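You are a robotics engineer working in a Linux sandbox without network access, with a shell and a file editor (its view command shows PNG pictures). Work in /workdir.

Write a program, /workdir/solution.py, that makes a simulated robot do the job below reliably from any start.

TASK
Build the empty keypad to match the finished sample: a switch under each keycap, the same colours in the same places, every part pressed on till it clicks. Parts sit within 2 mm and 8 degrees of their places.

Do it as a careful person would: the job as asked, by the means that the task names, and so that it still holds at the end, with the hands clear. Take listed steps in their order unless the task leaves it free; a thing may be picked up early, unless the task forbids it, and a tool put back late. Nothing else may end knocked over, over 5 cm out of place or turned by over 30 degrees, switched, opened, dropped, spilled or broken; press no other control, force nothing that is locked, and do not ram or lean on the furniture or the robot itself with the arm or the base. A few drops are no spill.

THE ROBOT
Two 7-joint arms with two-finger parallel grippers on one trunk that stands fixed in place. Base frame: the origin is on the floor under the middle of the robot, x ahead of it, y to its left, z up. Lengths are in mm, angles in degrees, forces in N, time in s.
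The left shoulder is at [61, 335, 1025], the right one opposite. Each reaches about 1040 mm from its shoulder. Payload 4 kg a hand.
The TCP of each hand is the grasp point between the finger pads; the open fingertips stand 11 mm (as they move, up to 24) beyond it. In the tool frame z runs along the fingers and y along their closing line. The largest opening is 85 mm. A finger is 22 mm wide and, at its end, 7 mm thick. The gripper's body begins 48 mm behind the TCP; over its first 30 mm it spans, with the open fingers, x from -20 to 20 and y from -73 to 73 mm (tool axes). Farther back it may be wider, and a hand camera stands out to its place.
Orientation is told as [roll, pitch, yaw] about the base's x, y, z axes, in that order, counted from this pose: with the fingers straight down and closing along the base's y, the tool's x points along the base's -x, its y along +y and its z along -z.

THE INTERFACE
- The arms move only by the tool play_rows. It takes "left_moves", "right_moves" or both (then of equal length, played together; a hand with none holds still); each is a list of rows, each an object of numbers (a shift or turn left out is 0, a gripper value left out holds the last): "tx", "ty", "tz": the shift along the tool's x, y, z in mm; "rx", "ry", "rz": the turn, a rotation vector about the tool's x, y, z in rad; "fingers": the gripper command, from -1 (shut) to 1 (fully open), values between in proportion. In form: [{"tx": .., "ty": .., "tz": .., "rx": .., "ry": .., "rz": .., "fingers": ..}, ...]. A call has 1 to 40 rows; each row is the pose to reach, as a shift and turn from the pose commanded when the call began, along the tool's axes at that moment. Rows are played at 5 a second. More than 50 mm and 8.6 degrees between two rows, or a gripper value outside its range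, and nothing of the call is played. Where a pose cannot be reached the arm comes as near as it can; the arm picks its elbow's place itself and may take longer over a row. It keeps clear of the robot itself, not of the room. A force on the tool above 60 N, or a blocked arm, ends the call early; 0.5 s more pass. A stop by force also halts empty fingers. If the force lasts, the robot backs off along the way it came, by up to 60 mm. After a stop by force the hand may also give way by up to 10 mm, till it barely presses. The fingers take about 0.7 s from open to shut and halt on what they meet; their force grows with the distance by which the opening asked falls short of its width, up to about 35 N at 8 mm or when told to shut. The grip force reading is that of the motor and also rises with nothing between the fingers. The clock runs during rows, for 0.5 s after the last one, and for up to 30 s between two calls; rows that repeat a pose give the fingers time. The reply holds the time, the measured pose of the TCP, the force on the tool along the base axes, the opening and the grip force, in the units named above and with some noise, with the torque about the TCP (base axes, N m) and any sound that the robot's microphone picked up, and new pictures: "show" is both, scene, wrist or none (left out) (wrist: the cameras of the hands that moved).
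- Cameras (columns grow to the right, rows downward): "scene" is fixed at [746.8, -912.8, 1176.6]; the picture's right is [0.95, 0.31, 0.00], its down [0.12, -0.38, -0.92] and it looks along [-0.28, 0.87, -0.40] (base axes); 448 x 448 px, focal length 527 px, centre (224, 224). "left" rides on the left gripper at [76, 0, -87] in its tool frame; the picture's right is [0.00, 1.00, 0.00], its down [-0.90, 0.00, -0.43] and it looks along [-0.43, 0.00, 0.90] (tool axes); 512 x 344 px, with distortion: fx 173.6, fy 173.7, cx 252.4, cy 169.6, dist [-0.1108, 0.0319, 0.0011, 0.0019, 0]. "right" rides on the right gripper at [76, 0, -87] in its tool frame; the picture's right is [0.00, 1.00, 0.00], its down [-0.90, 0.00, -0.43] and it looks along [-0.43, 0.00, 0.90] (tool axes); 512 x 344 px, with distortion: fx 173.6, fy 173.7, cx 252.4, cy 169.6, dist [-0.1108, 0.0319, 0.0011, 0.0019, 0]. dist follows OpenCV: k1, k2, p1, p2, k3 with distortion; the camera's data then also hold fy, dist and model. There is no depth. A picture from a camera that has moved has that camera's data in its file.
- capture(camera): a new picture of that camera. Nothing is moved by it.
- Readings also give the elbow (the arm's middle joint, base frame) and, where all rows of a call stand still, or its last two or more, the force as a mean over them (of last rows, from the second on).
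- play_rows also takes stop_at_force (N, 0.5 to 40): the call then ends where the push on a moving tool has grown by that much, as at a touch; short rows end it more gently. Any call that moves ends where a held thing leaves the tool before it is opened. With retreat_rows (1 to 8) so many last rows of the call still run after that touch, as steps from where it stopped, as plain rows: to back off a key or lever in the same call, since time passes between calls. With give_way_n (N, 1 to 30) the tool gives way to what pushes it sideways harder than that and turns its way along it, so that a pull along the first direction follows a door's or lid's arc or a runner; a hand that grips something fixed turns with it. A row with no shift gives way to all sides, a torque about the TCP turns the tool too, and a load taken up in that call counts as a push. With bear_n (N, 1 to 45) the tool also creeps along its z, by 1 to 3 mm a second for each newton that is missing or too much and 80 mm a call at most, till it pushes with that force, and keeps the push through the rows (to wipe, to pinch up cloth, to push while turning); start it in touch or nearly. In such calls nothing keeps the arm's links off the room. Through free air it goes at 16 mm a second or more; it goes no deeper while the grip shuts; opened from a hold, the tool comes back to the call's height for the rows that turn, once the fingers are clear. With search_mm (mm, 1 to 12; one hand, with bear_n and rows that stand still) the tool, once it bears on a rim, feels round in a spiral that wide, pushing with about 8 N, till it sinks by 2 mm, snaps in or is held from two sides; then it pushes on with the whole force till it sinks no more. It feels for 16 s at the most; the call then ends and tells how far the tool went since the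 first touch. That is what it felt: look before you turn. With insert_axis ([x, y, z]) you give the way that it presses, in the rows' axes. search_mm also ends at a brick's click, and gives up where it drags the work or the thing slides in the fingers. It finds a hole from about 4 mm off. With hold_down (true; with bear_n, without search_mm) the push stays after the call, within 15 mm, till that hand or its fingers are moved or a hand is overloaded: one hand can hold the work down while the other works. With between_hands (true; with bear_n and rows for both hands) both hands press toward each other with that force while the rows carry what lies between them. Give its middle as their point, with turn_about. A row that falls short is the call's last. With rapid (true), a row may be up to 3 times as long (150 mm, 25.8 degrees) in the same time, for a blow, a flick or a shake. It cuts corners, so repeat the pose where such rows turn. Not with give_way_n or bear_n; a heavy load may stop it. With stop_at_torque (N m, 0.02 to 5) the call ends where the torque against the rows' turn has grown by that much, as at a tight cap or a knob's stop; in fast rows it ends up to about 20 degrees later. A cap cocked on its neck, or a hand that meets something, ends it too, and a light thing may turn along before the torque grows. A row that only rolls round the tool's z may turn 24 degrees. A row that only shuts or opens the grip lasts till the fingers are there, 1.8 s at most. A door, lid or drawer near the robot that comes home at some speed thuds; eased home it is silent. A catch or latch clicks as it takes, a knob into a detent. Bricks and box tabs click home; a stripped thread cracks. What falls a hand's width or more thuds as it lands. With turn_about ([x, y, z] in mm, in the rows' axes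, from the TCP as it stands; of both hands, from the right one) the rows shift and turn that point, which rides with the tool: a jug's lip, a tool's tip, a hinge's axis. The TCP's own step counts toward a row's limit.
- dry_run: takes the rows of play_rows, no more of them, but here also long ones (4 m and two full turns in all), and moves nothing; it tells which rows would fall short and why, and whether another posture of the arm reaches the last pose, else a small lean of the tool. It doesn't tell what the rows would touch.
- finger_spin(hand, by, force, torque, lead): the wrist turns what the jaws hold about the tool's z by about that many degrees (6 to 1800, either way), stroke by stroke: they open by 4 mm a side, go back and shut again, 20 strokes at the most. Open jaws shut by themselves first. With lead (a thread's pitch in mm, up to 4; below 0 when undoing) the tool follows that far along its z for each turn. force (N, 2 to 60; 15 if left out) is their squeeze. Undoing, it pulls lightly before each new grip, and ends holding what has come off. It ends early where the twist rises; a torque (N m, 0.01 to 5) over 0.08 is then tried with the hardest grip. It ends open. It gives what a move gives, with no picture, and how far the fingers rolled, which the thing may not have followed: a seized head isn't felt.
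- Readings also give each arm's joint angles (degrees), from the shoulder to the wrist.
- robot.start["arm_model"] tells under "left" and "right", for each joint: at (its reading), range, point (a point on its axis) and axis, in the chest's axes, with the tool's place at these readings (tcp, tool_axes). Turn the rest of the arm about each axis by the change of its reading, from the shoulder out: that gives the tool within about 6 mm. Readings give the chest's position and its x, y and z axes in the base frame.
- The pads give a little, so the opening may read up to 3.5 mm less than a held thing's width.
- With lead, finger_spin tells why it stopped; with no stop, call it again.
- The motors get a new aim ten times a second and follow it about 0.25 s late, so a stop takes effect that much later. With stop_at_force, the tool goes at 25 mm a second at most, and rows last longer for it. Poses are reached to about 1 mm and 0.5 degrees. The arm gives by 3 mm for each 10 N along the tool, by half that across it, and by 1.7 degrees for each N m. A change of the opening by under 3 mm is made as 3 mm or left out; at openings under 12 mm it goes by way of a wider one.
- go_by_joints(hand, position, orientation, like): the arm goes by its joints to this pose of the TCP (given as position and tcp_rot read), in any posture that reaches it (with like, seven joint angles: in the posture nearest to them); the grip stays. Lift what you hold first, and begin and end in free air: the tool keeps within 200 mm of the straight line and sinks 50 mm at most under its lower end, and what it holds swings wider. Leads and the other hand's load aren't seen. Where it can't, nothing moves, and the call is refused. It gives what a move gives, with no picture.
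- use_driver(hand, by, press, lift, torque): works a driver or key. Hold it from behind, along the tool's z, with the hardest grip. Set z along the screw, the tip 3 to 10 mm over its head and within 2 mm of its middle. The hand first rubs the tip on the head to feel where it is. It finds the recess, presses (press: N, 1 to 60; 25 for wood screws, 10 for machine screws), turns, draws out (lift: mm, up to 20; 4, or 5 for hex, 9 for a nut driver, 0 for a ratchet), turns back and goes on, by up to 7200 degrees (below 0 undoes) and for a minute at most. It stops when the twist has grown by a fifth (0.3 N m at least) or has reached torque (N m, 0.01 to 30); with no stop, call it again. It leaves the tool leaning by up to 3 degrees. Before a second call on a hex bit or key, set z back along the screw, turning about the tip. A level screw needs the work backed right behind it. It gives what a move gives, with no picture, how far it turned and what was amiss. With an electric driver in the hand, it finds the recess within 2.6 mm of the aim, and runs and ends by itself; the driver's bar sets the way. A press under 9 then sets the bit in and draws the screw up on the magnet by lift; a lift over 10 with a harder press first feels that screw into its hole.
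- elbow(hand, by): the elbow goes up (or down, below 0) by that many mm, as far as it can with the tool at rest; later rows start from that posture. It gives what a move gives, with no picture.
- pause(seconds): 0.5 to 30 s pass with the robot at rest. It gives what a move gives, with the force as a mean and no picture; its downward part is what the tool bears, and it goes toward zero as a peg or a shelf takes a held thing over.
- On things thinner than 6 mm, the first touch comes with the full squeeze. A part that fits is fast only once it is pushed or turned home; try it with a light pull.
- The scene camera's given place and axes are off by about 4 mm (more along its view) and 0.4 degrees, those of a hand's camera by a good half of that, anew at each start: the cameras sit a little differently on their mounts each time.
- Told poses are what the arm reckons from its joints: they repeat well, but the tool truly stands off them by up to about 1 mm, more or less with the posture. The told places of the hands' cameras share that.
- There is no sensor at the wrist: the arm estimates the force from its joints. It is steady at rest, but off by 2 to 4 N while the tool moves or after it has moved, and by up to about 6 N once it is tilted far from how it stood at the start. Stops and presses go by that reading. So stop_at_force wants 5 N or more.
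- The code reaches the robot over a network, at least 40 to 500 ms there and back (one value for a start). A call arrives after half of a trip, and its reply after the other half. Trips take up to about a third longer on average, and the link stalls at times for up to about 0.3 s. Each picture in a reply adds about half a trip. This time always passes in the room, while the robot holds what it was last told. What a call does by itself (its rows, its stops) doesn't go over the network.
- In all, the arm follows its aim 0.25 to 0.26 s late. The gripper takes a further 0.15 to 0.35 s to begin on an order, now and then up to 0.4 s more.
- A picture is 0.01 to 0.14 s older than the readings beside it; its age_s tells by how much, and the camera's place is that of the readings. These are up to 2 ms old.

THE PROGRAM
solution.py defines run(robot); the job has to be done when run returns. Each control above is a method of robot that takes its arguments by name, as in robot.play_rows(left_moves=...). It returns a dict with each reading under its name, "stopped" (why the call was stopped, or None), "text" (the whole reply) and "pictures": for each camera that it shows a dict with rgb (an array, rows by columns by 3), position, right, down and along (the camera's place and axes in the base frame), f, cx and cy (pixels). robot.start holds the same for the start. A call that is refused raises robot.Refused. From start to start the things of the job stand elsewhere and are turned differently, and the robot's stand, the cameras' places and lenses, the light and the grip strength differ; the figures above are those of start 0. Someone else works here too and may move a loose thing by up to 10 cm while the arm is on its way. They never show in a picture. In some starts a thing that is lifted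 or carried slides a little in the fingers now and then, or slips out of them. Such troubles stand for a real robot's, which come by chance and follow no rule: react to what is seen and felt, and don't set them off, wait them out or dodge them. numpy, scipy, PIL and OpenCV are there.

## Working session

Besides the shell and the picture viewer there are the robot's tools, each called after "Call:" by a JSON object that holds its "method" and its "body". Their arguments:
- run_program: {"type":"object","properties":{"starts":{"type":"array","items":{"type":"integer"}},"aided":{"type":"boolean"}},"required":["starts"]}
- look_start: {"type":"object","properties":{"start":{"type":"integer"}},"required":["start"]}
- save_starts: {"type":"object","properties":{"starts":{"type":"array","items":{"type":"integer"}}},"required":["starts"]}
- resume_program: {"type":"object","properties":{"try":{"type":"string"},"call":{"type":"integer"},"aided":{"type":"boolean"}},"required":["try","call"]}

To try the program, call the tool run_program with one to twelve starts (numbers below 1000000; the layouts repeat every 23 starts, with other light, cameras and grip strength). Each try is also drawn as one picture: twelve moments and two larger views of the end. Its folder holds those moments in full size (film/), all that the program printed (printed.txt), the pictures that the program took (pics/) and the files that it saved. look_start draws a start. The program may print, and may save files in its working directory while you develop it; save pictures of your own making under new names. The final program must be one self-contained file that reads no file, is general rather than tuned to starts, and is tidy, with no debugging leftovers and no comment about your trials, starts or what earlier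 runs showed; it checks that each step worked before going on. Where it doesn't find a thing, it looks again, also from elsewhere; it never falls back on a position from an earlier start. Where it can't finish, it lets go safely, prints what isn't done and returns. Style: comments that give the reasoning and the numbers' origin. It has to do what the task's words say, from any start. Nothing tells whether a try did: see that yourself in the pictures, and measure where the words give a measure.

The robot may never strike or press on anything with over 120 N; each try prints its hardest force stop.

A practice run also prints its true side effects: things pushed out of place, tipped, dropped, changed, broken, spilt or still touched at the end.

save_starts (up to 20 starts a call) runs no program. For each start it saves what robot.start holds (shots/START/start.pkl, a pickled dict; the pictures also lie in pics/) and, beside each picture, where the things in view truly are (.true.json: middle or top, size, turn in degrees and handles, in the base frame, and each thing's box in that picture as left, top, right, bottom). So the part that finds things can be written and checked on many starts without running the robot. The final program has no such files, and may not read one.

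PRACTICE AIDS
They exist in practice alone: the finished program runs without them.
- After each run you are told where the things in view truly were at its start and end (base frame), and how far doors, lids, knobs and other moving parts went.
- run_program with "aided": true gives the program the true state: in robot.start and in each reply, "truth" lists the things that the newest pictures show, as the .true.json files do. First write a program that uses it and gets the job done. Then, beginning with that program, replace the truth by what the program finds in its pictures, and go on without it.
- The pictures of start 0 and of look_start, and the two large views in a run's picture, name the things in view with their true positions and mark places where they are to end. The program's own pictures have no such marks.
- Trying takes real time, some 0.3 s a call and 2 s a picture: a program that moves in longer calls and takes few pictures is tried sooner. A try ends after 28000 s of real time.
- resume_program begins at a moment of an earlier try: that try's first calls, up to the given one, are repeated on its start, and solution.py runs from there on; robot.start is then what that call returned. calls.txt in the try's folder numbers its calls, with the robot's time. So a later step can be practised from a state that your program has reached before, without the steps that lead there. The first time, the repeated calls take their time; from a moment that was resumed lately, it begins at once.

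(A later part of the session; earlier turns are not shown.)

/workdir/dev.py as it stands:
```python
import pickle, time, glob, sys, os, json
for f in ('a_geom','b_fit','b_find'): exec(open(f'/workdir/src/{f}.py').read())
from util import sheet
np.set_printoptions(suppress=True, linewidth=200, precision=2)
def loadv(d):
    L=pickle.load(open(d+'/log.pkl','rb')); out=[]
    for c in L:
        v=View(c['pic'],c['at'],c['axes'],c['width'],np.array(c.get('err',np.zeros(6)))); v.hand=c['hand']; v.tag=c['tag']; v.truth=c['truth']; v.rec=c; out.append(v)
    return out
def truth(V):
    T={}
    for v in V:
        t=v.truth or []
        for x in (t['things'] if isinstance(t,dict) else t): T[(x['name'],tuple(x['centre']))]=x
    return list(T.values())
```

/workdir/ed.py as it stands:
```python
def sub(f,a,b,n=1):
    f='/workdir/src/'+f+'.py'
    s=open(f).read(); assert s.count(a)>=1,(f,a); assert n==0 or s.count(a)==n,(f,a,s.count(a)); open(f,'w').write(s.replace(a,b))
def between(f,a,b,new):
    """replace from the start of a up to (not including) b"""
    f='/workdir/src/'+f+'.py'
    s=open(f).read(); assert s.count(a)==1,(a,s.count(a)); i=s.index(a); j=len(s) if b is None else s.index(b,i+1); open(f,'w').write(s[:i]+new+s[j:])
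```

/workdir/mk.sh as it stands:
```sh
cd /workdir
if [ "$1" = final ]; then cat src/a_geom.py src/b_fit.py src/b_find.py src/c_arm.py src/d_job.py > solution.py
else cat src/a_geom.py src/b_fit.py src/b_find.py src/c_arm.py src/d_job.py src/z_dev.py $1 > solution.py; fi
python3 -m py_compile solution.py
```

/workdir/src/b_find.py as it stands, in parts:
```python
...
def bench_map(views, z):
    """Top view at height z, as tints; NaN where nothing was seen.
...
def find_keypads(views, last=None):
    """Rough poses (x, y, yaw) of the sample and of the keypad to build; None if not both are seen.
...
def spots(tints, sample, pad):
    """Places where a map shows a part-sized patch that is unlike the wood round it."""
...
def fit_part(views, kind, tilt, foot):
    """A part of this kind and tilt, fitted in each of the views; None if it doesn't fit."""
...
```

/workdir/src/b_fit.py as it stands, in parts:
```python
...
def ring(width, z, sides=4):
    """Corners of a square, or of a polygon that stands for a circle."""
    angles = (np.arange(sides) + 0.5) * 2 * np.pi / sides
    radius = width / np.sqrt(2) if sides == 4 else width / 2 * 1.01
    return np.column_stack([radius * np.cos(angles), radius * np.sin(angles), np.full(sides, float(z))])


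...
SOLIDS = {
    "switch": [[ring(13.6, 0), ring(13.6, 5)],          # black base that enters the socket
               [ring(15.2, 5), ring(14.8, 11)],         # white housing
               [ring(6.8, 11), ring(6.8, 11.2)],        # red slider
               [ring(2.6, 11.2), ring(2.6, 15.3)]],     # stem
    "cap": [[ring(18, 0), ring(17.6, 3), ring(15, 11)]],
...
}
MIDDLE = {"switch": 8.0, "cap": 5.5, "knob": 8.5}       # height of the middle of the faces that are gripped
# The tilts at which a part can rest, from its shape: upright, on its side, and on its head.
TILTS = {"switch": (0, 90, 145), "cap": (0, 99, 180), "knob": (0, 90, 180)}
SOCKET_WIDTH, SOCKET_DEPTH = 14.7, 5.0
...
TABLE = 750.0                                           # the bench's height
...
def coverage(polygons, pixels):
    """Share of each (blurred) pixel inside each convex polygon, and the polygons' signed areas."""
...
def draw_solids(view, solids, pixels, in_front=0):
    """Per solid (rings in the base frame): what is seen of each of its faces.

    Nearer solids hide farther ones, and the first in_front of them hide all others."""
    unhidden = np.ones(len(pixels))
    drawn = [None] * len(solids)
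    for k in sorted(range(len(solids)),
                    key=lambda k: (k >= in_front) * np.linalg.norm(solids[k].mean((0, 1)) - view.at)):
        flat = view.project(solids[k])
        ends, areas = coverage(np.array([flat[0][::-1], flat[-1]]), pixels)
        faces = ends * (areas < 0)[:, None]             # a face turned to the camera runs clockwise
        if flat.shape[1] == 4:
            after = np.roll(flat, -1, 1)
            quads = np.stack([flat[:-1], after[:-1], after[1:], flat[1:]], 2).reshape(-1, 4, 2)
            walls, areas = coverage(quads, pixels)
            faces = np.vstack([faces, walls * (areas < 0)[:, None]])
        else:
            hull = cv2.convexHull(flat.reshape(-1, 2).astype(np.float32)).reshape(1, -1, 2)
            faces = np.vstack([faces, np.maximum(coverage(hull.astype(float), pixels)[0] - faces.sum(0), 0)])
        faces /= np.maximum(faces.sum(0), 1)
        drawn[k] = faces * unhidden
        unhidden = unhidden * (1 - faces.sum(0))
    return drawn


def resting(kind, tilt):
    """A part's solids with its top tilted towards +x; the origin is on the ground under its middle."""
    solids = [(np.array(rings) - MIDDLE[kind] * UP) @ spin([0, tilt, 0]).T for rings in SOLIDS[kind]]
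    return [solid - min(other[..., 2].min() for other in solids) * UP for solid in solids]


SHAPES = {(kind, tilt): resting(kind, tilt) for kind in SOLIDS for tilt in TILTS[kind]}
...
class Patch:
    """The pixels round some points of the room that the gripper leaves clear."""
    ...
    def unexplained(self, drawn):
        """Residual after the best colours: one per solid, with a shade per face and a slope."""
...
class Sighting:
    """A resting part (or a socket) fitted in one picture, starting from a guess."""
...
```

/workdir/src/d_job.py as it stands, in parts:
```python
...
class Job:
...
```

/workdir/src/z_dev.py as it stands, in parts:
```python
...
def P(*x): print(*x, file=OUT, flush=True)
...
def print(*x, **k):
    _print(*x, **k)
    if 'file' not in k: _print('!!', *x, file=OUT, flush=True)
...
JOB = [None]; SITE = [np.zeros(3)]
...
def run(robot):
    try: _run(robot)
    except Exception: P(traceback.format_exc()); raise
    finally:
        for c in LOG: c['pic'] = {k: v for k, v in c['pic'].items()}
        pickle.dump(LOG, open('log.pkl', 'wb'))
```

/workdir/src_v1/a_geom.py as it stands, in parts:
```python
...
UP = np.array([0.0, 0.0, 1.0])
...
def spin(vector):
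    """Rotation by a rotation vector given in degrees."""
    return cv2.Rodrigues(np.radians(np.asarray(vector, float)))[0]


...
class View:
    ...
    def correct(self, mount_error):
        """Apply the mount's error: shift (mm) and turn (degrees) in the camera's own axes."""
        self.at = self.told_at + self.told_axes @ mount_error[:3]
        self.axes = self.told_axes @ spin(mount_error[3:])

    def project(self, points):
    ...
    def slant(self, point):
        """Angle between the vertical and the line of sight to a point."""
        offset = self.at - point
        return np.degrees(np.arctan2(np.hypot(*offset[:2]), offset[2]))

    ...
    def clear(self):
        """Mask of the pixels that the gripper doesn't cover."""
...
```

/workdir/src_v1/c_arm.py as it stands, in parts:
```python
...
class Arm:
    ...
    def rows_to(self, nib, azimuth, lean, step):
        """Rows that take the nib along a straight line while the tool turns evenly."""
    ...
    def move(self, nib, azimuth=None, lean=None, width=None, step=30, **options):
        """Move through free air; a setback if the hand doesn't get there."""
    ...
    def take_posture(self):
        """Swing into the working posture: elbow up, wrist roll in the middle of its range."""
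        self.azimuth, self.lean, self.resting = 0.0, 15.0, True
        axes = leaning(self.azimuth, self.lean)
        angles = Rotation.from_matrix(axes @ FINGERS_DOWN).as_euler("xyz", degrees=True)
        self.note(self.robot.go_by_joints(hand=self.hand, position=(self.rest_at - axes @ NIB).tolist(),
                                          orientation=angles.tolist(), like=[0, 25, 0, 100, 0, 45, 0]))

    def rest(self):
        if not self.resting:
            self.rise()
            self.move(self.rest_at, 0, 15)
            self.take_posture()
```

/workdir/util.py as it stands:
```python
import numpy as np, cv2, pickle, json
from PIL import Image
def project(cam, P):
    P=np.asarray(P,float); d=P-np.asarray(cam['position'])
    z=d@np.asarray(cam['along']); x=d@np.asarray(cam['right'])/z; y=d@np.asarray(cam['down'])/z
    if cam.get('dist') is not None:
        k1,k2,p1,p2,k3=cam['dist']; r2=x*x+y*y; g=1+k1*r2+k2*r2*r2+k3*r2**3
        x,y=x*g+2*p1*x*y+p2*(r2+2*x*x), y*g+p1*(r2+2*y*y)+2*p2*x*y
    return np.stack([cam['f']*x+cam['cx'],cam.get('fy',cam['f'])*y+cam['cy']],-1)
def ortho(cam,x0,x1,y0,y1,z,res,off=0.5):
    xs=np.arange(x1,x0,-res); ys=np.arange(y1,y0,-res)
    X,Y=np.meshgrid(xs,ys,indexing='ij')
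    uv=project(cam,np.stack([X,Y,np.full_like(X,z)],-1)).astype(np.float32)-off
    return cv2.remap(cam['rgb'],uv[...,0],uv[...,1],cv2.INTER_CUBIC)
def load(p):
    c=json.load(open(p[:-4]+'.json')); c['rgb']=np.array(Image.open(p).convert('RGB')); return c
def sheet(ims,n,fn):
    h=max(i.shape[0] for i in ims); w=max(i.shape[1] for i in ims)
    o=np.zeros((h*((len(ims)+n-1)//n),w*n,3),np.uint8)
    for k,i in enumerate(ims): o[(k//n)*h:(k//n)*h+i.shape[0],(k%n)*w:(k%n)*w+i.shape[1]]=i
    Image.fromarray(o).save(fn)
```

```bash
cd /workdir; cut -c1-230 runs/015_start0/exp.txt | grep -v "^  File\|^    [a-z~^]" | head -50; echo; cut -c1-230 runs/015_start3/exp.txt; tail -12 runs/015_start0/calls.txt | cut -c1-300
```

```text
survey 0 pad [700.19 -43.92   0.09] sample [ 689.31 -222.37   -0.27] err [array([ 2.57, -0.66, -1.35, -0.23,  0.02, -0.07]), array([ 1.6 ,  1.98,  4.35, -0.4 , -0.43,  0.21])] call 42
   switch (670,241 0.12) (664,187 0.13) (605,228 0.12) (738,257 0.10) (680,104 0.11) (626,62 0.13) (726,128 0.10) (567,-85 0.12)
   cap (713,-430 0.11) (565,74 0.08) (581,-234 0.08) (534,-291 0.08) (562,-359 0.13) (592,-125 0.05) (536,-133 0.11) (516,-86 0.09) (627,-313 0.48)
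   knob (542,-43 0.20) (609,-58 0.18)
pick switch [566.91 -84.52] 75 t0 left cost 96 az -105 lean 60 open 21 call 42 pic 18
   picked True [-0.06 -0.23] 0.24 w 15.4 hang 6.0
   put down [576.  -8. 750.] yaw 90 tilt 90 righted (-30, -90)
   shot 19 []
   shot 20 []
   shot 21 [('switch', 0, '0.30', '-14', array([-0.17,  7.3 ])), ('switch', 90, '0.43', '158', array([-1.87,  2.85])), ('switch', 145, '0.40', '322', array([2.23, 3.41]))]
pick switch [604.79 228.33] 14 t0 left cost 4 az -76 lean 60 open 27 call 59 pic 22
   picked True [-0.19 -0.25] 0.15 w 15.4 hang 6.5
   put down [600. 112. 750.] yaw 120 tilt 90 righted (-30, -90)
   shot 23 []
   shot 24 [('switch', 90, '0.45', '314', array([3.  , 5.73])), ('switch', 145, '0.52', '141', array([2.8 , 8.29]))]
   shot 25 [('switch', 0, '0.37', '27', array([-5.26,  4.72])), ('switch', 90, '0.38', '302', array([-4.54,  7.08])), ('switch', 145, '0.43', '339', array([-1.35,  2.62]))]
pick switch [600. 112.] 120 t90 left cost 2 az -60 lean 60 open 27 call 76 pic 26
!! a switch is no longer where it was
pick cap [516.11 -85.92] 3 t0 left cost 7 az 3 lean 60 open 30 call 78 pic 27
   picked True [0.36 1.44] 0.04 w 17.6 hang 2.5
   put down [ 552. -176.  750.] yaw 240 tilt 99 righted (-30, -99)
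   shot 28 [('cap', 0, '0.13', '60', array([-3.5 , -9.17])), ('cap', 99, '0.10', '60', array([-5.14, -9.98])), ('cap', 180, '0.18', '-28', array([-3.47, -7.23]))]
   shot 29 [('cap', 0, '0.18', '-29', array([-7.47, -7.2 ])), ('cap', 99, '0.15', '247', array([-5.46, -8.45]))]
!! the left hand didn't get to [ 552. -161.  812.]: out of reach
pick cap [ 534.4  -291.36] 3 t0 left cost 7 az 3 lean 60 open 30 call 94 pic 30
   picked True [-0.29  1.64] 0.04 w 17.6 hang 2.5
   put down [684.  52. 750.] yaw 270 tilt 99 righted (-30, -99)
   shot 31 [('cap', 0, '0.20', '86', array([ 2.12, -9.84])), ('cap', 99, '0.21', '269', array([ 0.79, -9.63])), ('cap', 180, '0.25', '84', array([ 1.86, -7.64]))]
   shot 32 [('cap', 0, '0.21', '3', array([ -1.68, -10.63])), ('cap', 99, '0.12', '92', array([  0.13, -11.3 ])), ('cap', 180, '0.34', '-2', array([-0.23, -8.35]))]
!! the left hand didn't get to [684.  67. 812.]: out of reach
pick cap [684.  52.] 270 t99 right cost 1308 az 90 lean 60 open 24 call 110 pic 33
   picked True [ 0.44 -6.31] 0.42 w 17.6 hang 2.6
!! the right hand didn't get to [672.  70. 812.]: out of reach
Traceback (most recent call last):
<run_path>.Setback: the right hand didn't get to [672.  70. 812.]: out of reach

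During handling of the above exception, another exception occurred:

Traceback (most recent call last):
<run_path>.Setback: the right hand didn't get to [696.  70. 812.]: out of reach


survey 0 pad [749.58   6.47  -0.12] sample [ 737.84 -230.07    6.44] err [array([-1.18,  2.6 ,  5.47,  0.42, -0.21, -0.11]), array([-0.73,  3.64, -1.25,  0.6 , -0.1 , -0.13])] call 42
   switch (724,196 0.14) (625,221 0.12) (640,159 0.10) (641,289 0.13) (691,147 0.16) (795,146 0.11) (650,324 0.12) (732,394 0.14)
   cap (663,-121 0.07) (632,-267 0.07) (667,-9 0.07) (581,-125 0.10) (581,-259 0.09) (609,-191 0.09) (738,-124 0.07) (644,59 0.11) (748,482 0.45)
   knob (650,104 0.16) (823,626 0.43) (664,197 0.21)
pick switch [624.8  220.74] 29 t0 right cost 4 az 29 lean 60 open 27 call 42 pic 18
   picked True [ 0.1  -0.61] 0.11 w 15.2 hang 7.1
!! the right hand didn't get to [591. 128. 812.]: out of reach
    touch [591.4 103.4 761.8] F[ 0. -2.  0.]
   put down [600.  88. 750.] yaw 120 tilt 90 righted (-30, -90)
pick switch [639.7  158.62] 21 t0 right cost 4 az 21 lean 60 open 27 call 56 pic 19
   picked True [ 0.27 -0.55] 0.09 w 15.2 hang 6.6
    touch [591.2  56.6 761.7] F[-0. -1.  1.]
   put down [600.  40. 750.] yaw 120 tilt 90 righted (-30, -90)
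   shot 20 [('switch', 90, '0.50', '112', array([-9.45,  6.34]))]
   shot 21 [('switch', 90, '0.47', '307', array([0.38, 5.3 ])), ('switch', 145, '0.51', '126', array([-0.46,  6.31]))]
   shot 22 [('switch', 90, '0.49', '296', array([-5.63, -0.41])), ('switch', 145, '0.54', '193', array([-7.91,  0.28]))]
pick switch [600.  40.] 120 t90 left cost 499 az -60 lean 60 open 21 call 73 pic 23
!! a switch is no longer where it was
pick cap [ 581.43 -258.92] 72 t0 right cost 4 az 72 lean 60 open 30 call 77 pic 24
   picked True [-0.56 -0.29] 0.07 w 17.6 hang 2.7
    touch [ 612.  -109.4  761.5] F[ 0.  0. -0.]
   put down [612. -92. 750.] yaw 270 tilt 99 righted (-30, -99)
   shot 25 []
   shot 26 [('cap', 0, '0.18', '1', array([ -1.47, -10.62])), ('cap', 99, '0.08', '92', array([  0.53, -11.89])), ('cap', 180, '0.28', '-1', array([-0.09, -8.06]))]
   shot 27 []
pick cap [ 581.47 -125.1 ] 45 t0 left cost 8 az -45 lean 60 open 30 call 96 pic 28
   picked True [-0.49  0.27] 0.07 w 17.6 hang 1.5
    touch [591.  -60.3 761.7] F[-1. -1.  1.]
   put down [600. -44. 750.] yaw 240 tilt 99 righted (-30, -99)
   shot 29 [('cap', 0, '0.14', '-30', array([-5.61, -9.82])), ('cap', 99, '0.12', '238', array([-6.79, -9.63])), ('cap', 180, '0.20', '-28', array([-5.29, -7.76]))]
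   shot 30 [('cap', 99, '0.17', '248', array([-4.87, -9.08]))]
   shot 31 [('cap', 0, '0.16', '70', array([-8.27, -7.64]))]
pick cap [600. -44.] 240 t99 right cost 496 az 60 lean 60 open 24 call 115 pic 32
   picked True [-5.69 -9.  ] 0.20 w 17.6 hang 2.2
    touch [611.5 -38.4 761.5] F[-0.  1.  0.]
   put down [612. -20. 750.] yaw 270 tilt 180 righted (-30, -180)
   shot 33 []
   shot 34 []
   shot 35 []
pick cap [ 609.36 -190.86] 79 t0 left cost 5 az -11 lean 60 open 30 call 134 pic 36
   picked True [-0.   -0.06] 0.08 w 17.6 hang 2.6
    touch [639.3 -70.9 761.7] F[-0.  1.  0.]
   put down [648. -56. 750.] yaw 240 tilt 99 righted (-30, -99)
!! the left hand didn't get to [648. -56. 812.]: out of reach
!! the left hand didn't get to [641. -56. 812.]: out of reach
!! the left hand didn't get to [648. -41. 812.]: out of reach
pick cap [ 632.16 -266.77] 44 t0 left cost 2 az -46 lean 60 open 30 call 150 pic 37
!! the left hand didn't get to [ 632. -267.  812.]: out of reach
pick knob [650.46 104.29] 2 t0 left cost 7 az -58 lean 60 open 33 call 151 pic 37
   picked True [-1.11  0.72] 0.20 w 20.7 hang 5.2
    touch [647.8 130.5 761.9] F[ 1. -1.  2.]
   put down [648. 112. 750.] yaw 90 tilt 90 righted (-30, -90)
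   shot 38 []
   shot 39 []
   shot 40 [('knob', 0, '0.39', '-1', array([-2.6,  7.1])), ('knob', 90, '0.39', '-0', array([-2.52,  3.94])), ('knob', 180, '0.39', '-2', array([-2.6 ,  7.11]))]
pick knob [663.55 197.24] 1 t0 left cost 2 az -44 lean 60 open 33 call 168 pic 41
   picked True [-1.01  0.76] 0.18 w 20.7 hang 5.8
    touch [590.9 151.2 762. ] F[-1. -0.  0.]
   put down [600. 136. 750.] yaw 120 tilt 90 righted (-30, -90)
   shot 42 []
   shot 43 []
   shot 44 [('knob', 90, '0.52', '230', array([1.44, 3.3 ]))]
pick knob [600. 136.] 120 t90 left cost 2 az -60 lean 60 open 33 call 185 pic 45
!! a knob is no longer where it was
survey 0 pad [749.51   6.59  -0.27] sample [ 737.88 -229.98    6.54] err [array([-1.18,  2.6 ,  5.47,  0.42, -0.21, -0.11]), array([-0.73,  3.64, -1.25,  0.6 , -0.1 , -0.13])] call 213
   switch (724,196 0.14) (641,289 0.11) (795,146 0.10) (691,147 0.17) (650,324 0.12) (732,394 0.14)
   cap (663,-121 0.07) (610,-36 0.23) (643,-66 0.28) (632,-267 0.07) (667,-9 0.08) (738,-124 0.06) (613,-103 0.23) (644,59 0.12)
   knob (645,128 0.43) (823,626 0.45)
survey 1 pad [749.6    6.39  -0.07] sample [ 738.08 -229.86    6.61] err [array([-1.18,  2.6 ,  5.47,  0.42, -0.21, -0.11]), array([-0.73,  3.64, -1.25,  0.6 , -0.1 , -0.13])] call 241
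   switch (691,147 0.16) (641,289 0.12) (724,196 0.13) (650,324 0.16) (795,146 0.07) (732,394 0.16)
   cap (610,-36 0.26) (613,-103 0.22) (632,-266 0.09) (642,-67 0.22) (663,-121 0.06) (667,-9 0.07) (738,-124 0.07) (644,59 0.12)
   knob (646,127 0.30) (595,151 0.46)
!! Not done: switch 1, switch 2, switch 3, switch 4, switch 5, switch 6, switch 7, switch 8, cap 1, cap 2, cap 3, cap 4, cap 5, cap 6, cap 7, cap 8, knob 1, knob 2
109 335.6 s play_rows
110 340.2 s play_rows
111 344.8 s play_rows
112 353.7 s go_by_joints
113 359.7 s play_rows
114 361.7 s play_rows
115 363.9 s play_rows
116 366.0 s play_rows
117 367.6 s play_rows
118 369.5 s play_rows
119 375.5 s play_rows
120 377.1 s play_rows
```

```bash
cd /workdir; export OMP_NUM_THREADS=1; cat > t_a.py <<'E'
from dev import *
V=loadv('runs/015_start3')
T=[x for x in truth(V[46:]) if x['tilt']>5 or 'yellow' in x['name']]
for x in T: print(x)
rows=[]
for tgt in [x['centre'] for x in T]+[[646,127,759],[595,151,759]]:
  tgt=np.array(tgt,float);ims=[]
  vs=sorted(V[45:],key=lambda v:v.slant(tgt))
  for v in vs:
    u=v.project(tgt).round().astype(int)
    if not(30<u[0]<480 and 30<u[1]<270) or not v.clear()[u[1],u[0]]: continue
    ims.append(cv2.resize(v.rgb[u[1]-20:u[1]+20,u[0]-20:u[0]+20].astype(np.uint8),None,fx=4,fy=4,interpolation=cv2.INTER_CUBIC))
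    if len(ims)==4: break
  rows.append(np.hstack(ims))
if len(rows)%2: rows.append(rows[0]*0)
cv2.imwrite('v/a.png',np.hstack([np.vstack(rows[:len(rows)//2]),np.vstack(rows[len(rows)//2:])])[...,::-1])
E
python3 t_a.py
```

```text
{'name': 'key switch', 'centre': [591.0, 103.0, 758.0], 'size': [15.0, 15.0, 16.0], 'yaw': -151.0, 'tilt': 80, 'foot_top_z': [749.0, 767.0]}
{'name': 'key switch', 'centre': [591.0, 54.0, 758.0], 'size': [15.0, 15.0, 16.0], 'yaw': -154.0, 'tilt': 90, 'foot_top_z': [750.0, 765.0]}
{'name': 'orange keycap', 'centre': [613.0, -104.0, 759.0], 'size': [18.0, 18.0, 12.0], 'yaw': 90.0, 'tilt': 104, 'foot_top_z': [749.0, 769.0]}
{'name': 'yellow keycap', 'centre': [609.0, -36.0, 756.0], 'size': [18.0, 18.0, 12.0], 'yaw': -86.0, 'tilt': 180, 'foot_top_z': [750.0, 761.0]}
{'name': 'black keycap', 'centre': [642.0, -66.0, 759.0], 'size': [18.0, 18.0, 12.0], 'yaw': -30.0, 'tilt': 104, 'foot_top_z': [749.0, 769.0]}
```

View /workdir/v/a.png

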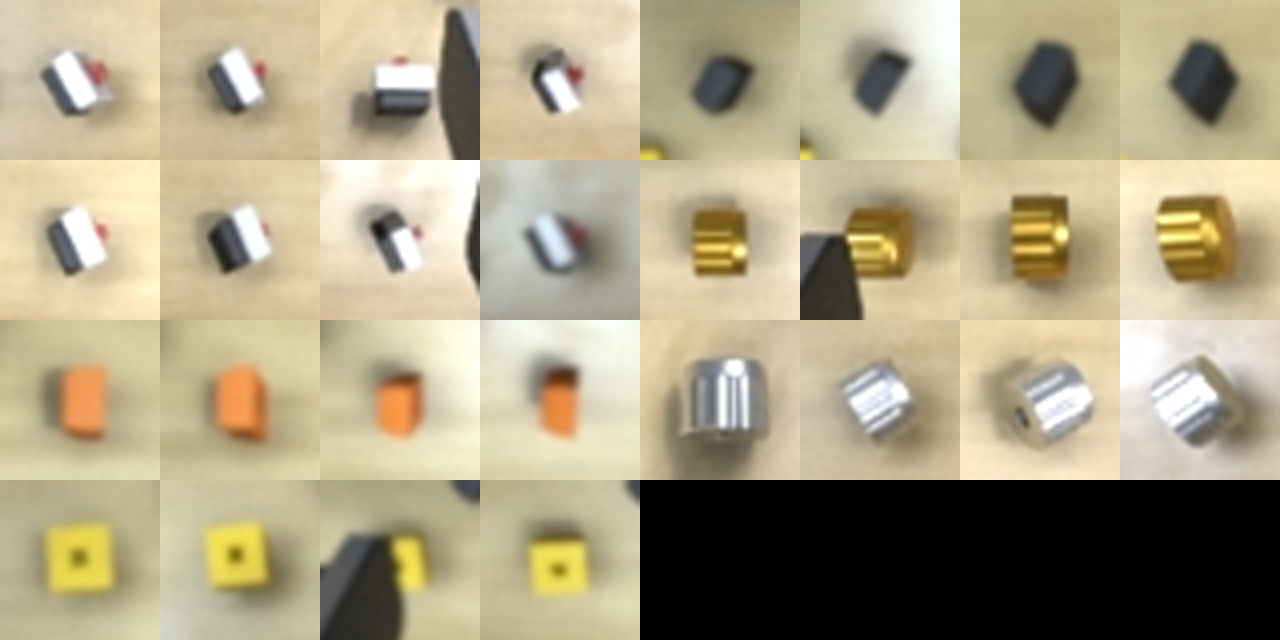

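```bash
cd /workdir; export OMP_NUM_THREADS=1; cat > t_a.py <<'E'
from dev import *
V=loadv('runs/015_start3')
rows=[]
def render(s):
    p=s.patch; res=p.unexplained(s.drawn)[:len(p.pixels)*3].reshape(-1,3)
    c=p.pixels.mean(0).round().astype(int); out=np.zeros((3,36,36,3))
    x,y=(p.pixels-c+18).astype(int).clip(0,35).T
    out[0,y,x]=p.rgb; out[1,y,x]=128+(p.colours-res-p.colours.mean(0))*2; out[2,y,x]=128+res*4
    return cv2.resize(np.hstack(out).clip(0,255).astype(np.uint8),None,fx=4,fy=4,interpolation=cv2.INTER_NEAREST)
for tgt,kind,tilt,yaw in (([591,54,750],'switch',90,120),([591,103,750],'switch',90,120),([646,127,750],'knob',90,90),([595,151,750],'knob',90,120),([613,-104,750],'cap',99,270)):
  tgt=np.array(tgt,float);ims=[]
  for v in [v for v in sorted(V[46:],key=lambda v:v.slant(tgt)) if Patch(v,ring(22,5)+tgt,4).seen>0.9][:3]:
    s=Sighting(v,kind,tgt,(yaw,yaw+1),tilt); s2=Sighting(v,kind,tgt,(yaw+180,yaw+181),tilt)
    print(kind,s.foot,'%.0f %.2f'%(s.yaw,s.misfit),s2.foot,'%.0f %.2f'%(s2.yaw,s2.misfit))
    ims.append(render(s))
  rows.append(np.hstack(ims))
cv2.imwrite('v/a.png',np.vstack(rows)[...,::-1])
E
python3 t_a.py
```

```text
switch [591.34  54.35 750.  ] 118 0.37 [591.51  53.67 750.  ] 295 0.11
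switch [591.47  54.4  750.  ] 116 0.25 [591.61  53.38 750.  ] 295 0.08
switch [589.57  55.92 750.  ] 138 0.31 [591.78  54.19 750.  ] 295 0.12
switch [591.02 103.8  750.  ] 120 0.37 [591.31 103.85 750.  ] 300 0.15
switch [591.14 104.4  750.  ] 120 0.23 [591.27 103.96 750.  ] 299 0.12
switch [591.28 104.84 750.  ] 127 0.36 [591.32 103.87 750.  ] 296 0.16
knob [645.52 127.35 750.  ] 91 0.22 [645.52 127.35 750.  ] 271 0.22
knob [646.42 127.08 750.  ] 91 0.34 [646.42 127.08 750.  ] 271 0.34
knob [646.  127.4 750. ] 92 0.31 [646.  127.4 750. ] 272 0.31
knob [591.32 149.51 750.  ] 103 0.46 [591.32 149.51 750.  ] 283 0.46
knob [595.85 151.56 750.  ] 130 0.45 [595.85 151.56 750.  ] 310 0.45
knob [593.11 150.48 750.  ] 128 0.63 [593.11 150.48 750.  ] 308 0.63
cap [ 611.15 -101.94  750.  ] 266 0.19 [ 611.75 -103.95  750.  ] 452 0.14
cap [ 611.97 -104.48  750.  ] 285 0.16 [ 612.26 -104.24  750.  ] 449 0.10
cap [ 613.31 -103.89  750.  ] 258 0.13 [ 612.94 -103.88  750.  ] 451 0.09
```

View /workdir/v/a.png

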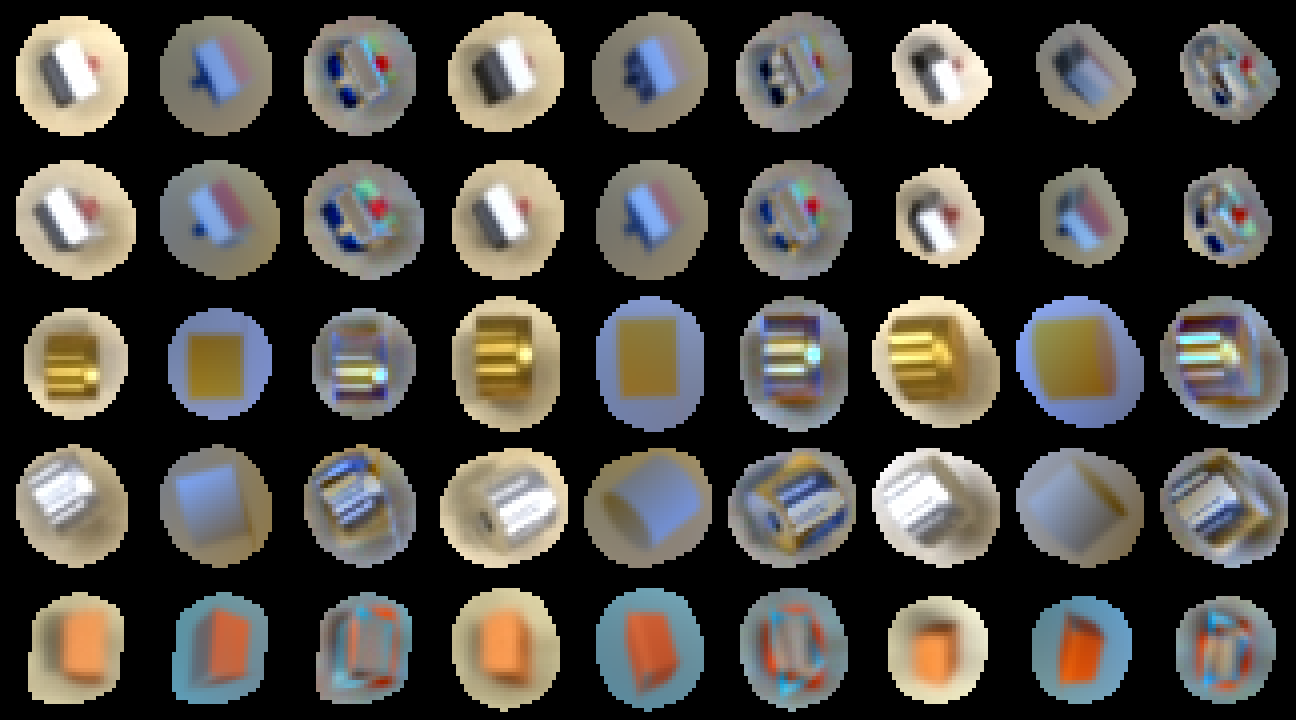

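```bash
cd /workdir; cat > x_sw.py <<'E'

def build(job):
    JOB[0] = job
    for arm in job.arms: arm.take_posture()
    a = job.arms[0]
    P([k for k in a.reply])
    def go(p, az, lean):
        d = job.robot.dry_run(left_moves=a.rows_to(np.array([*p, 812.]), az, lean, 30)[:40])
        try: a.move([*p, 812], az, lean); ok = ''
        except Setback as e: ok = 'FAIL ' + ' | '.join(l for l in a.reply['text'].splitlines() if ':' not in l[:22] or 'row' in l)[:300]
        P(p, az, lean, np.round(a.reply['left_joint angles']).astype(int), a.reply['left_elbow'], ok, ('DRY ' + d['text'][:300]) if ok or az == 0 else '')
    for p, seq in (((600, 100), [(-60, 45), (-20, 45), (30, 45), (70, 45), (-90, 45), (-60, 60), (-20, 60), (30, 60), (70, 60), (70, -30), (-90, -30), (-90, 45), (0, 15)]),
                   ((550, 250), [(-60, 45), (-10, 45), (40, 45), (40, 15), (-60, 15), (-60, 45), (-10, 45), (-10, 15), (-90, 15), (-90, -30), (-120, -30), (60, -30), (60, 60)])):
        for az, lean in seq: go(p, az, lean)
        try: a.rest()
        except Setback as e: P('!!', e); a.take_posture()
Job.build = build
E
sh mk.sh x_sw.py
```

```text
(no output)
```

Call:
{"method": "run_program", "body": {"starts": [0], "aided": true}}

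```text
start 0: the program ran to its end; ended at 129 s after 58 calls; force stops 0; side effects: none; picture: runs/016_start0/film.png
truly, at the start (base frame, mm): key switch middle [663.0, 186.0, 758.0], turned 126.0 degrees; key switch middle [625.0, 62.0, 758.0], turned -24.0 degrees; key switch middle [604.0, 228.0, 758.0], turned -166.0 degrees; key switch middle [567.0, -84.0, 758.0], turned 75.0 degrees; key switch middle [738.0, 256.0, 758.0], turned 34.0 degrees; key switch middle [726.0, 128.0, 758.0], turned -101.0 degrees; key switch middle [679.0, 103.0, 758.0], turned 58.0 degrees; key switch middle [669.0, 241.0, 758.0], turned -128.0 degrees; green keycap middle [534.0, -291.0, 756.0], turned 92.0 degrees; white keycap middle [536.0, -133.0, 756.0], turned -171.0 degrees; red keycap middle [516.0, -86.0, 756.0], turned -87.0 degrees; blue keycap middle [592.0, -124.0, 756.0], turned -180.0 degrees; orange keycap middle [712.0, -430.0, 756.0], turned -83.0 degrees; purple keycap middle [581.0, -234.0, 756.0], turned 27.0 degrees; yellow keycap middle [565.0, 74.0, 756.0], turned -60.0 degrees; black keycap middle [562.0, -359.0, 756.0], turned -24.0 degrees
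truly, at the end (base frame, mm): key switch middle [663.0, 186.0, 758.0], turned 126.0 degrees; key switch middle [625.0, 62.0, 758.0], turned -24.0 degrees; key switch middle [604.0, 228.0, 758.0], turned -166.0 degrees; key switch middle [567.0, -84.0, 758.0], turned 75.0 degrees; key switch middle [738.0, 256.0, 758.0], turned 34.0 degrees; key switch middle [726.0, 128.0, 758.0], turned -101.0 degrees; key switch middle [679.0, 103.0, 758.0], turned 58.0 degrees; key switch middle [669.0, 241.0, 758.0], turned -128.0 degrees; green keycap middle [534.0, -291.0, 756.0], turned 92.0 degrees; white keycap middle [536.0, -133.0, 756.0], turned -171.0 degrees; red keycap middle [516.0, -86.0, 756.0], turned -87.0 degrees; blue keycap middle [592.0, -124.0, 756.0], turned -180.0 degrees; orange keycap middle [712.0, -430.0, 756.0], turned -83.0 degrees; purple keycap middle [581.0, -234.0, 756.0], turned 27.0 degrees; yellow keycap middle [565.0, 74.0, 756.0], turned -60.0 degrees; black keycap middle [562.0, -359.0, 756.0], turned -24.0 degrees
Not done: switch 1, switch 2, switch 3, switch 4, switch 5, switch 6, switch 7, switch 8, cap 1, cap 2, cap 3, cap 4, cap 5, cap 6, cap 7, cap 8, knob 1, knob 2
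```

```bash
cd /workdir; cut -c1-700 runs/016_start0/exp.txt
```

```text
['stopped', 'text', 'time_s', 'left_position', 'left_tcp_rot', 'left_contact_force', 'left_torque', 'left_width', 'left_gripper_force', 'left_joint angles', 'left_elbow', 'right_position', 'right_tcp_rot', 'right_contact_force', 'right_torque', 'right_width', 'right_gripper_force', 'right_joint angles', 'right_elbow', 'chest position', 'chest axes', 'truth', 'pictures']
(600, 100) -60 45 [-26  55 -49 109 -21   3  83] [363.2, 488.9, 1270.1]  
(600, 100) -20 45 [-10  52 -52 122 -46 -46  60] [384.0, 393.0, 1285.0]  
(600, 100) 30 45 [ 18  58 -47  97 -87 -79  44] [400.0, 230.0, 1253.1]  
(600, 100) 70 45 [  28   69  -42   58 -107 -101   40] [410.1, 154.1, 1178.0]  
(600, 100) -90 45 [-24  61 -46  85  -9  42  95] [392.0, 485.7, 1230.9]  
(600, 100) -60 60 [-41  76 -65 114 -17  -8  99] [359.1, 605.0, 1134.0]  
(600, 100) -20 60 [-18  81 -69 132 -22 -82  69] [450.8, 468.1, 1098.1]  
(600, 100) 30 60 [  19   73  -58  100  -68 -106   35] [442.9, 210.1, 1152.2]  
(600, 100) 70 60 [  38   76  -31   50 -105 -107   42] [385.9, 87.0, 1133.1]  
(600, 100) 70 -30 [ -20   75  -73   68 -140  -70   74] [434.9, 481.1, 1139.8]  
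(600, 100) -90 -30 [  13   85  -70    4 -128 -118  141] [469.9, 245.1, 1069.0] FAIL left hand out of reach, approached as far as the arm can: row 10 (row 10: joint 6 at its end (1 is at the shoulder); short by 1.0 mm and 3.0 degrees) | left joints allow a turn about the tool's z of: [30.0, -310.0] DRY left hand would fall short: row 10, 11, 12, 13, 14, 15, 16, 17, 18, 19, 20, 21, 22, 23, 24, 25, 26, 27, 28 (row 10: joint 6 at its end (1 is at the shoulder); short by 1.0 mm and 3.0 degrees; another posture of the arm reaches the last pose)
(600, 100) -90 45 [ -25   90 -103   95  -90  -75  176] [434.9, 521.9, 1035.0] FAIL left hand out of reach, approached as far as the arm can: row 18 (row 18: joint 7 at its end (1 is at the shoulder); short by 1.0 mm and 3.0 degrees) | left joints allow a turn about the tool's z of: [0.0, -350.0] DRY left hand would fall short: row 18, 19, 20, 21, 22, 23 (row 18: joint 7 at its end (1 is at the shoulder); short by 1.0 mm and 3.0 degrees; another posture of the arm reaches the last pose)
(600, 100) 0 15 [ -9  80 -94  87 -85 -92 102] [465.9, 406.1, 1105.8]  DRY every row is in reach
(550, 250) -60 45 [-47  51 -45 116 -38  16 114] [274.9, 573.1, 1292.0]  
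(550, 250) -10 45 [-37  67 -74 139 -45 -69  71] [361.1, 568.9, 1197.1]  
(550, 250) 40 45 [ -5  66 -68 117 -79 -99  32] [440.0, 373.0, 1202.1]  
(550, 250) 40 15 [-24  68 -84 102 -97 -86  64] [409.1, 500.9, 1187.1]  
(550, 250) -60 15 [ -38   82 -100  101  -98  -83  176] [380.1, 596.0, 1087.0]  
(550, 250) -60 45 [ -42   97 -114  108  -88  -90  175] [361.2, 620.1, 979.1] FAIL left hand out of reach, approached as far as the arm can: row 3 (row 3: joint 7 at its end (1 is at the shoulder); short by 1.0 mm and 5.0 degrees) | left joints allow a turn about the tool's z of: [0.0, -350.0] DRY left hand would fall short: row 3, 4, 5, 6 (row 3: joint 7 at its end (1 is at the shoulder); short by 1.0 mm and 5.0 degrees; another posture of the arm reaches the last pose)
(550, 250) -10 45 [ -36   97 -101  138  -48 -100   98] [390.0, 587.8, 980.1]  
(550, 250) -10 15 [ -32   86 -105  108  -84  -97  115] [410.1, 561.9, 1057.1]  
(550, 250) -90 15 [ -33   96 -117  102  -87 -103  175] [405.0, 568.9, 984.2] FAIL left hand out of reach, approached as far as the arm can: row 11 (row 11: joint 7 at its end (1 is at the shoulder); short by 1.0 mm and 8.0 degrees) | left joints allow a turn about the tool's z of: [0.0, -350.0] DRY left hand would fall short: row 11, 12, 13, 14, 15 (row 11: joint 7 at its end (1 is at the shoulder); short by 1.0 mm and 8.0 degrees; another posture of the arm reaches the last pose)
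(550, 250) -90 -30 [ -32   96 -117  101  -88 -103  176] [407.0, 566.1, 988.0] FAIL left hand out of reach, approached as far as the arm can: row 2 (row 2: joint 7 at its end (1 is at the shoulder); short by 3.0 mm and 8.0 degrees) | left joints allow a turn about the tool's z of: [0.0, -350.0] DRY left hand would fall short: row 2, 3, 4, 5, 6, 7, 8, 9, 10 (row 2: joint 7 at its end (1 is at the shoulder); short by 3.0 mm and 8.0 degrees; another posture of the arm reaches the last pose)
(550, 250) -120 -30 [ -32   96 -117  101  -88 -103  176] [407.0, 566.1, 988.0] FAIL left hand out of reach, approached as far as the arm can: row 2 (row 2: joint 7 at its end (1 is at the shoulder); short by 2.0 mm and 8.0 degrees) | left joints allow a turn about the tool's z of: [0.0, -350.0] DRY left hand would fall short: row 2, 3, 4, 5, 6, 7, 8, 9, 10, 11, 12, 13, 14 (row 2: joint 7 at its end (1 is at the shoulder); short by 2.0 mm and 8.0 degrees; another posture of the arm reaches the last pose)
(550, 250) 60 -30 [ -37   87  -96   74 -121  -92   80] [388.9, 591.0, 1053.0]  
(550, 250) 60 60 [  16   65  -44   99  -93 -101   18] [427.2, 230.1, 1206.0]  
!! Not done: switch 1, switch 2, switch 3, switch 4, switch 5, switch 6, switch 7, switch 8, cap 1, cap 2, cap 3, cap 4, cap 5, cap 6, cap 7, cap 8, knob 1, knob 2
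```

```bash
cd /workdir; export OMP_NUM_THREADS=1; python3 - <<'E'
from ed import *
f='b_fit'
sub(f,'''        if flat.shape[1] == 4:
            after = np.roll(flat, -1, 1)
            quads = np.stack([flat[:-1], after[:-1], after[1:], flat[1:]], 2).reshape(-1, 4, 2)
            walls, areas = coverage(quads, pixels)
            faces = np.vstack([faces, walls * (areas < 0)[:, None]])
        else:
            hull = cv2.convexHull(flat.reshape(-1, 2).astype(np.float32)).reshape(1, -1, 2)
            faces = np.vstack([faces, np.maximum(coverage(hull.astype(float), pixels)[0] - faces.sum(0), 0)])
''','''        after = np.roll(flat, -1, 1)
        walls, areas = coverage(np.stack([flat[:-1], after[:-1], after[1:], flat[1:]], 2).reshape(-1, 4, 2), pixels)
        faces = np.vstack([faces, walls * (areas < 0)[:, None]])
''')
sub(f,'"cap": (0, 99, 180)','"cap": (0, 104, 180)')
sub(f,'''MIDDLE = {''','''HOLES = {"switch": [], "cap": [[ring(4, -0.1), ring(4, 0)]], "knob": [[ring(5.5, -0.1), ring(5.5, 0)]]}   # from below
MIDDLE = {''')
sub(f,'''    solids = [(np.array(rings) - MIDDLE[kind] * UP) @ spin([0, tilt, 0]).T for rings in SOLIDS[kind]]
''','''    solids = [(np.array(rings) - MIDDLE[kind] * UP) @ spin([0, tilt, 0]).T
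              for rings in SOLIDS[kind] + (HOLES[kind] if tilt else [])]
''')
E
cat > t_cls.py <<'E'
from dev import *
from multiprocessing import Pool
def sets():
    out=[]
    for d,idx in (('014_start1',0),('014_start1',4),('014_start2',0),('014_start3',0),('014_start4',0),('015_start3',1),('015_start3',2)):
        V=loadv('runs/'+d); err={v.hand:v.rec['err'] for v in V[20:]}
        for v in V: v.correct(err.get(v.hand,v.rec['err']))
        S=[v for v in V if v.tag=='survey'][12*idx:12*idx+12]; out.append((d,idx,S))
    return out
SETS=sets()
def work(i):
    d,idx,S=SETS[i]; T=truth(S); lines=[]
    s,p=find_keypads(S) if idx==0 else find_keypads(S,list(find_keypads([x for x in SETS if x[0][-1]==d[-1]][0][2])))
    t0=time.process_time()
    for spot in spots(bench_map(S,TABLE+11),s,p):
        foot=np.r_[spot,TABLE]
        views=[v for v in sorted(S,key=lambda v:v.slant(foot)) if v.slant(foot)<50 and Patch(v,ring(22,5)+foot,4).seen>0.9][:3]
        r=sorted(filter(None,(fit_part(views,k,t,foot) for k,t in SHAPES)),key=lambda p:p.misfit)
        if not r or r[0].misfit>0.5: continue
        tr=[x for x in T if np.linalg.norm(np.array(x['centre'][:2])-r[0].foot[:2])<6]
        name=tr[0]['name'].replace('keycap','').replace('key ','')+str(tr[0]['tilt']) if tr else '?'
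        if tr and tr[0]['tilt']==0 and r[0].tilt==0 and r[0].misfit<0.15 and r[1].misfit-r[0].misfit>0.05: continue
        lines.append('   %-9s (%.0f,%.0f) n%d y%.0f '%(name,*r[0].foot[:2],len(views),r[0].yaw)+' '.join('%s%d %.2f'%(p.kind[0],p.tilt,p.misfit) for p in r[:4]))
    return '%s %d cpu %.0f\n'%(d,idx,time.process_time()-t0)+'\n'.join(lines)
with Pool(2) as P: print('\n'.join(P.map(work,range(len(SETS)),1)))
E
time python3 t_cls.py
```

```text
Still running in the background as job /tmp/bash_jobs.1000/dee87a1ced43 (pid 3401).
```

```bash
top -b -n1 | head -12; cat /tmp/bash_jobs.1000/dee87a1ced43/stderr
```

```text
top - 13:40:19 up  5:59,  0 users,  load average: 2.04, 1.76, 1.03
Tasks: 85 total, 3 running, 82 sleep, 0 d-sleep, 0 stopped, 0 zombie
%Cpu(s):100.0 us,  0.0 sy,  0.0 ni,  0.0 id,  0.0 wa,  0.0 hi,  0.0 si,  0.0 st 
MiB Mem :   3984.7 total,   2906.6 free,   1114.2 used,    175.8 buff/cache     
MiB Swap:      0.0 total,      0.0 free,      0.0 used.   2870.5 avail Mem 

  PID USER      PR  NI    VIRT    RES    SHR S  %CPU  %MEM     TIME+ COMMAND
 3406 agent     20   0 1021168 595620  22948 R  99.0  14.6   9:17.21 python3.13
 3407 agent     20   0 1021168 595620  22948 R  94.0  14.6   9:10.75 python3.13
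    1 root      10 -10   65480  13392   9996 S   0.0   0.3   1:02.08 process_a+
    2 root      20   0       0      0      0 S   0.0   0.0   0:00.00 kthreadd
    3 root      20   0       0      0      0 S   0.0   0.0   0:00.00 pool_work+
```

```bash
cd /workdir; kill -- -$(cat /tmp/bash_jobs.1000/dee87a1ced43/pid); export OMP_NUM_THREADS=1; cat > t_a.py <<'E'
from dev import *
import cProfile,pstats
V=loadv('runs/015_start3')
tgt=np.array([591,54,750.])
vs=[v for v in sorted(V[46:],key=lambda v:v.slant(tgt)) if Patch(v,ring(22,5)+tgt,4).seen>0.9][:3]
for k,t in SHAPES:
    t0=time.process_time(); fit_part(vs,k,t,tgt); print(k,t,'%.2f'%(time.process_time()-t0))
cProfile.run("fit_part(vs,'switch',90,tgt)",'v/prof'); pstats.Stats('v/prof').sort_stats('tottime').print_stats(12)
E
python3 t_a.py | cut -c1-150 | grep -v "^$"
```

```text
switch 0 0.63
switch 90 3.33
switch 145 3.24
cap 0 0.81
cap 104 2.30
cap 180 0.14
knob 0 0.23
knob 90 2.66
knob 180 0.30
Tue Dec 29 13:47:31 2026    v/prof
         1057949 function calls (1057588 primitive calls) in 3.930 seconds
   Ordered by: internal time
   List reduced from 226 to 12 due to restriction <12>
   ncalls  tottime  percall  cumtime  percall filename:lineno(function)
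    11608    2.048    0.000    2.351    0.000 <string>:49(coverage)
     5807    0.217    0.000    0.260    0.000 <string>:95(project)
     1451    0.193    0.000    3.164    0.002 <string>:62(draw_solids)
     1472    0.175    0.000    0.458    0.000 <string>:128(unexplained)
    65526    0.143    0.000    0.143    0.000 {method 'reduce' of 'numpy.ufunc' objects}
```

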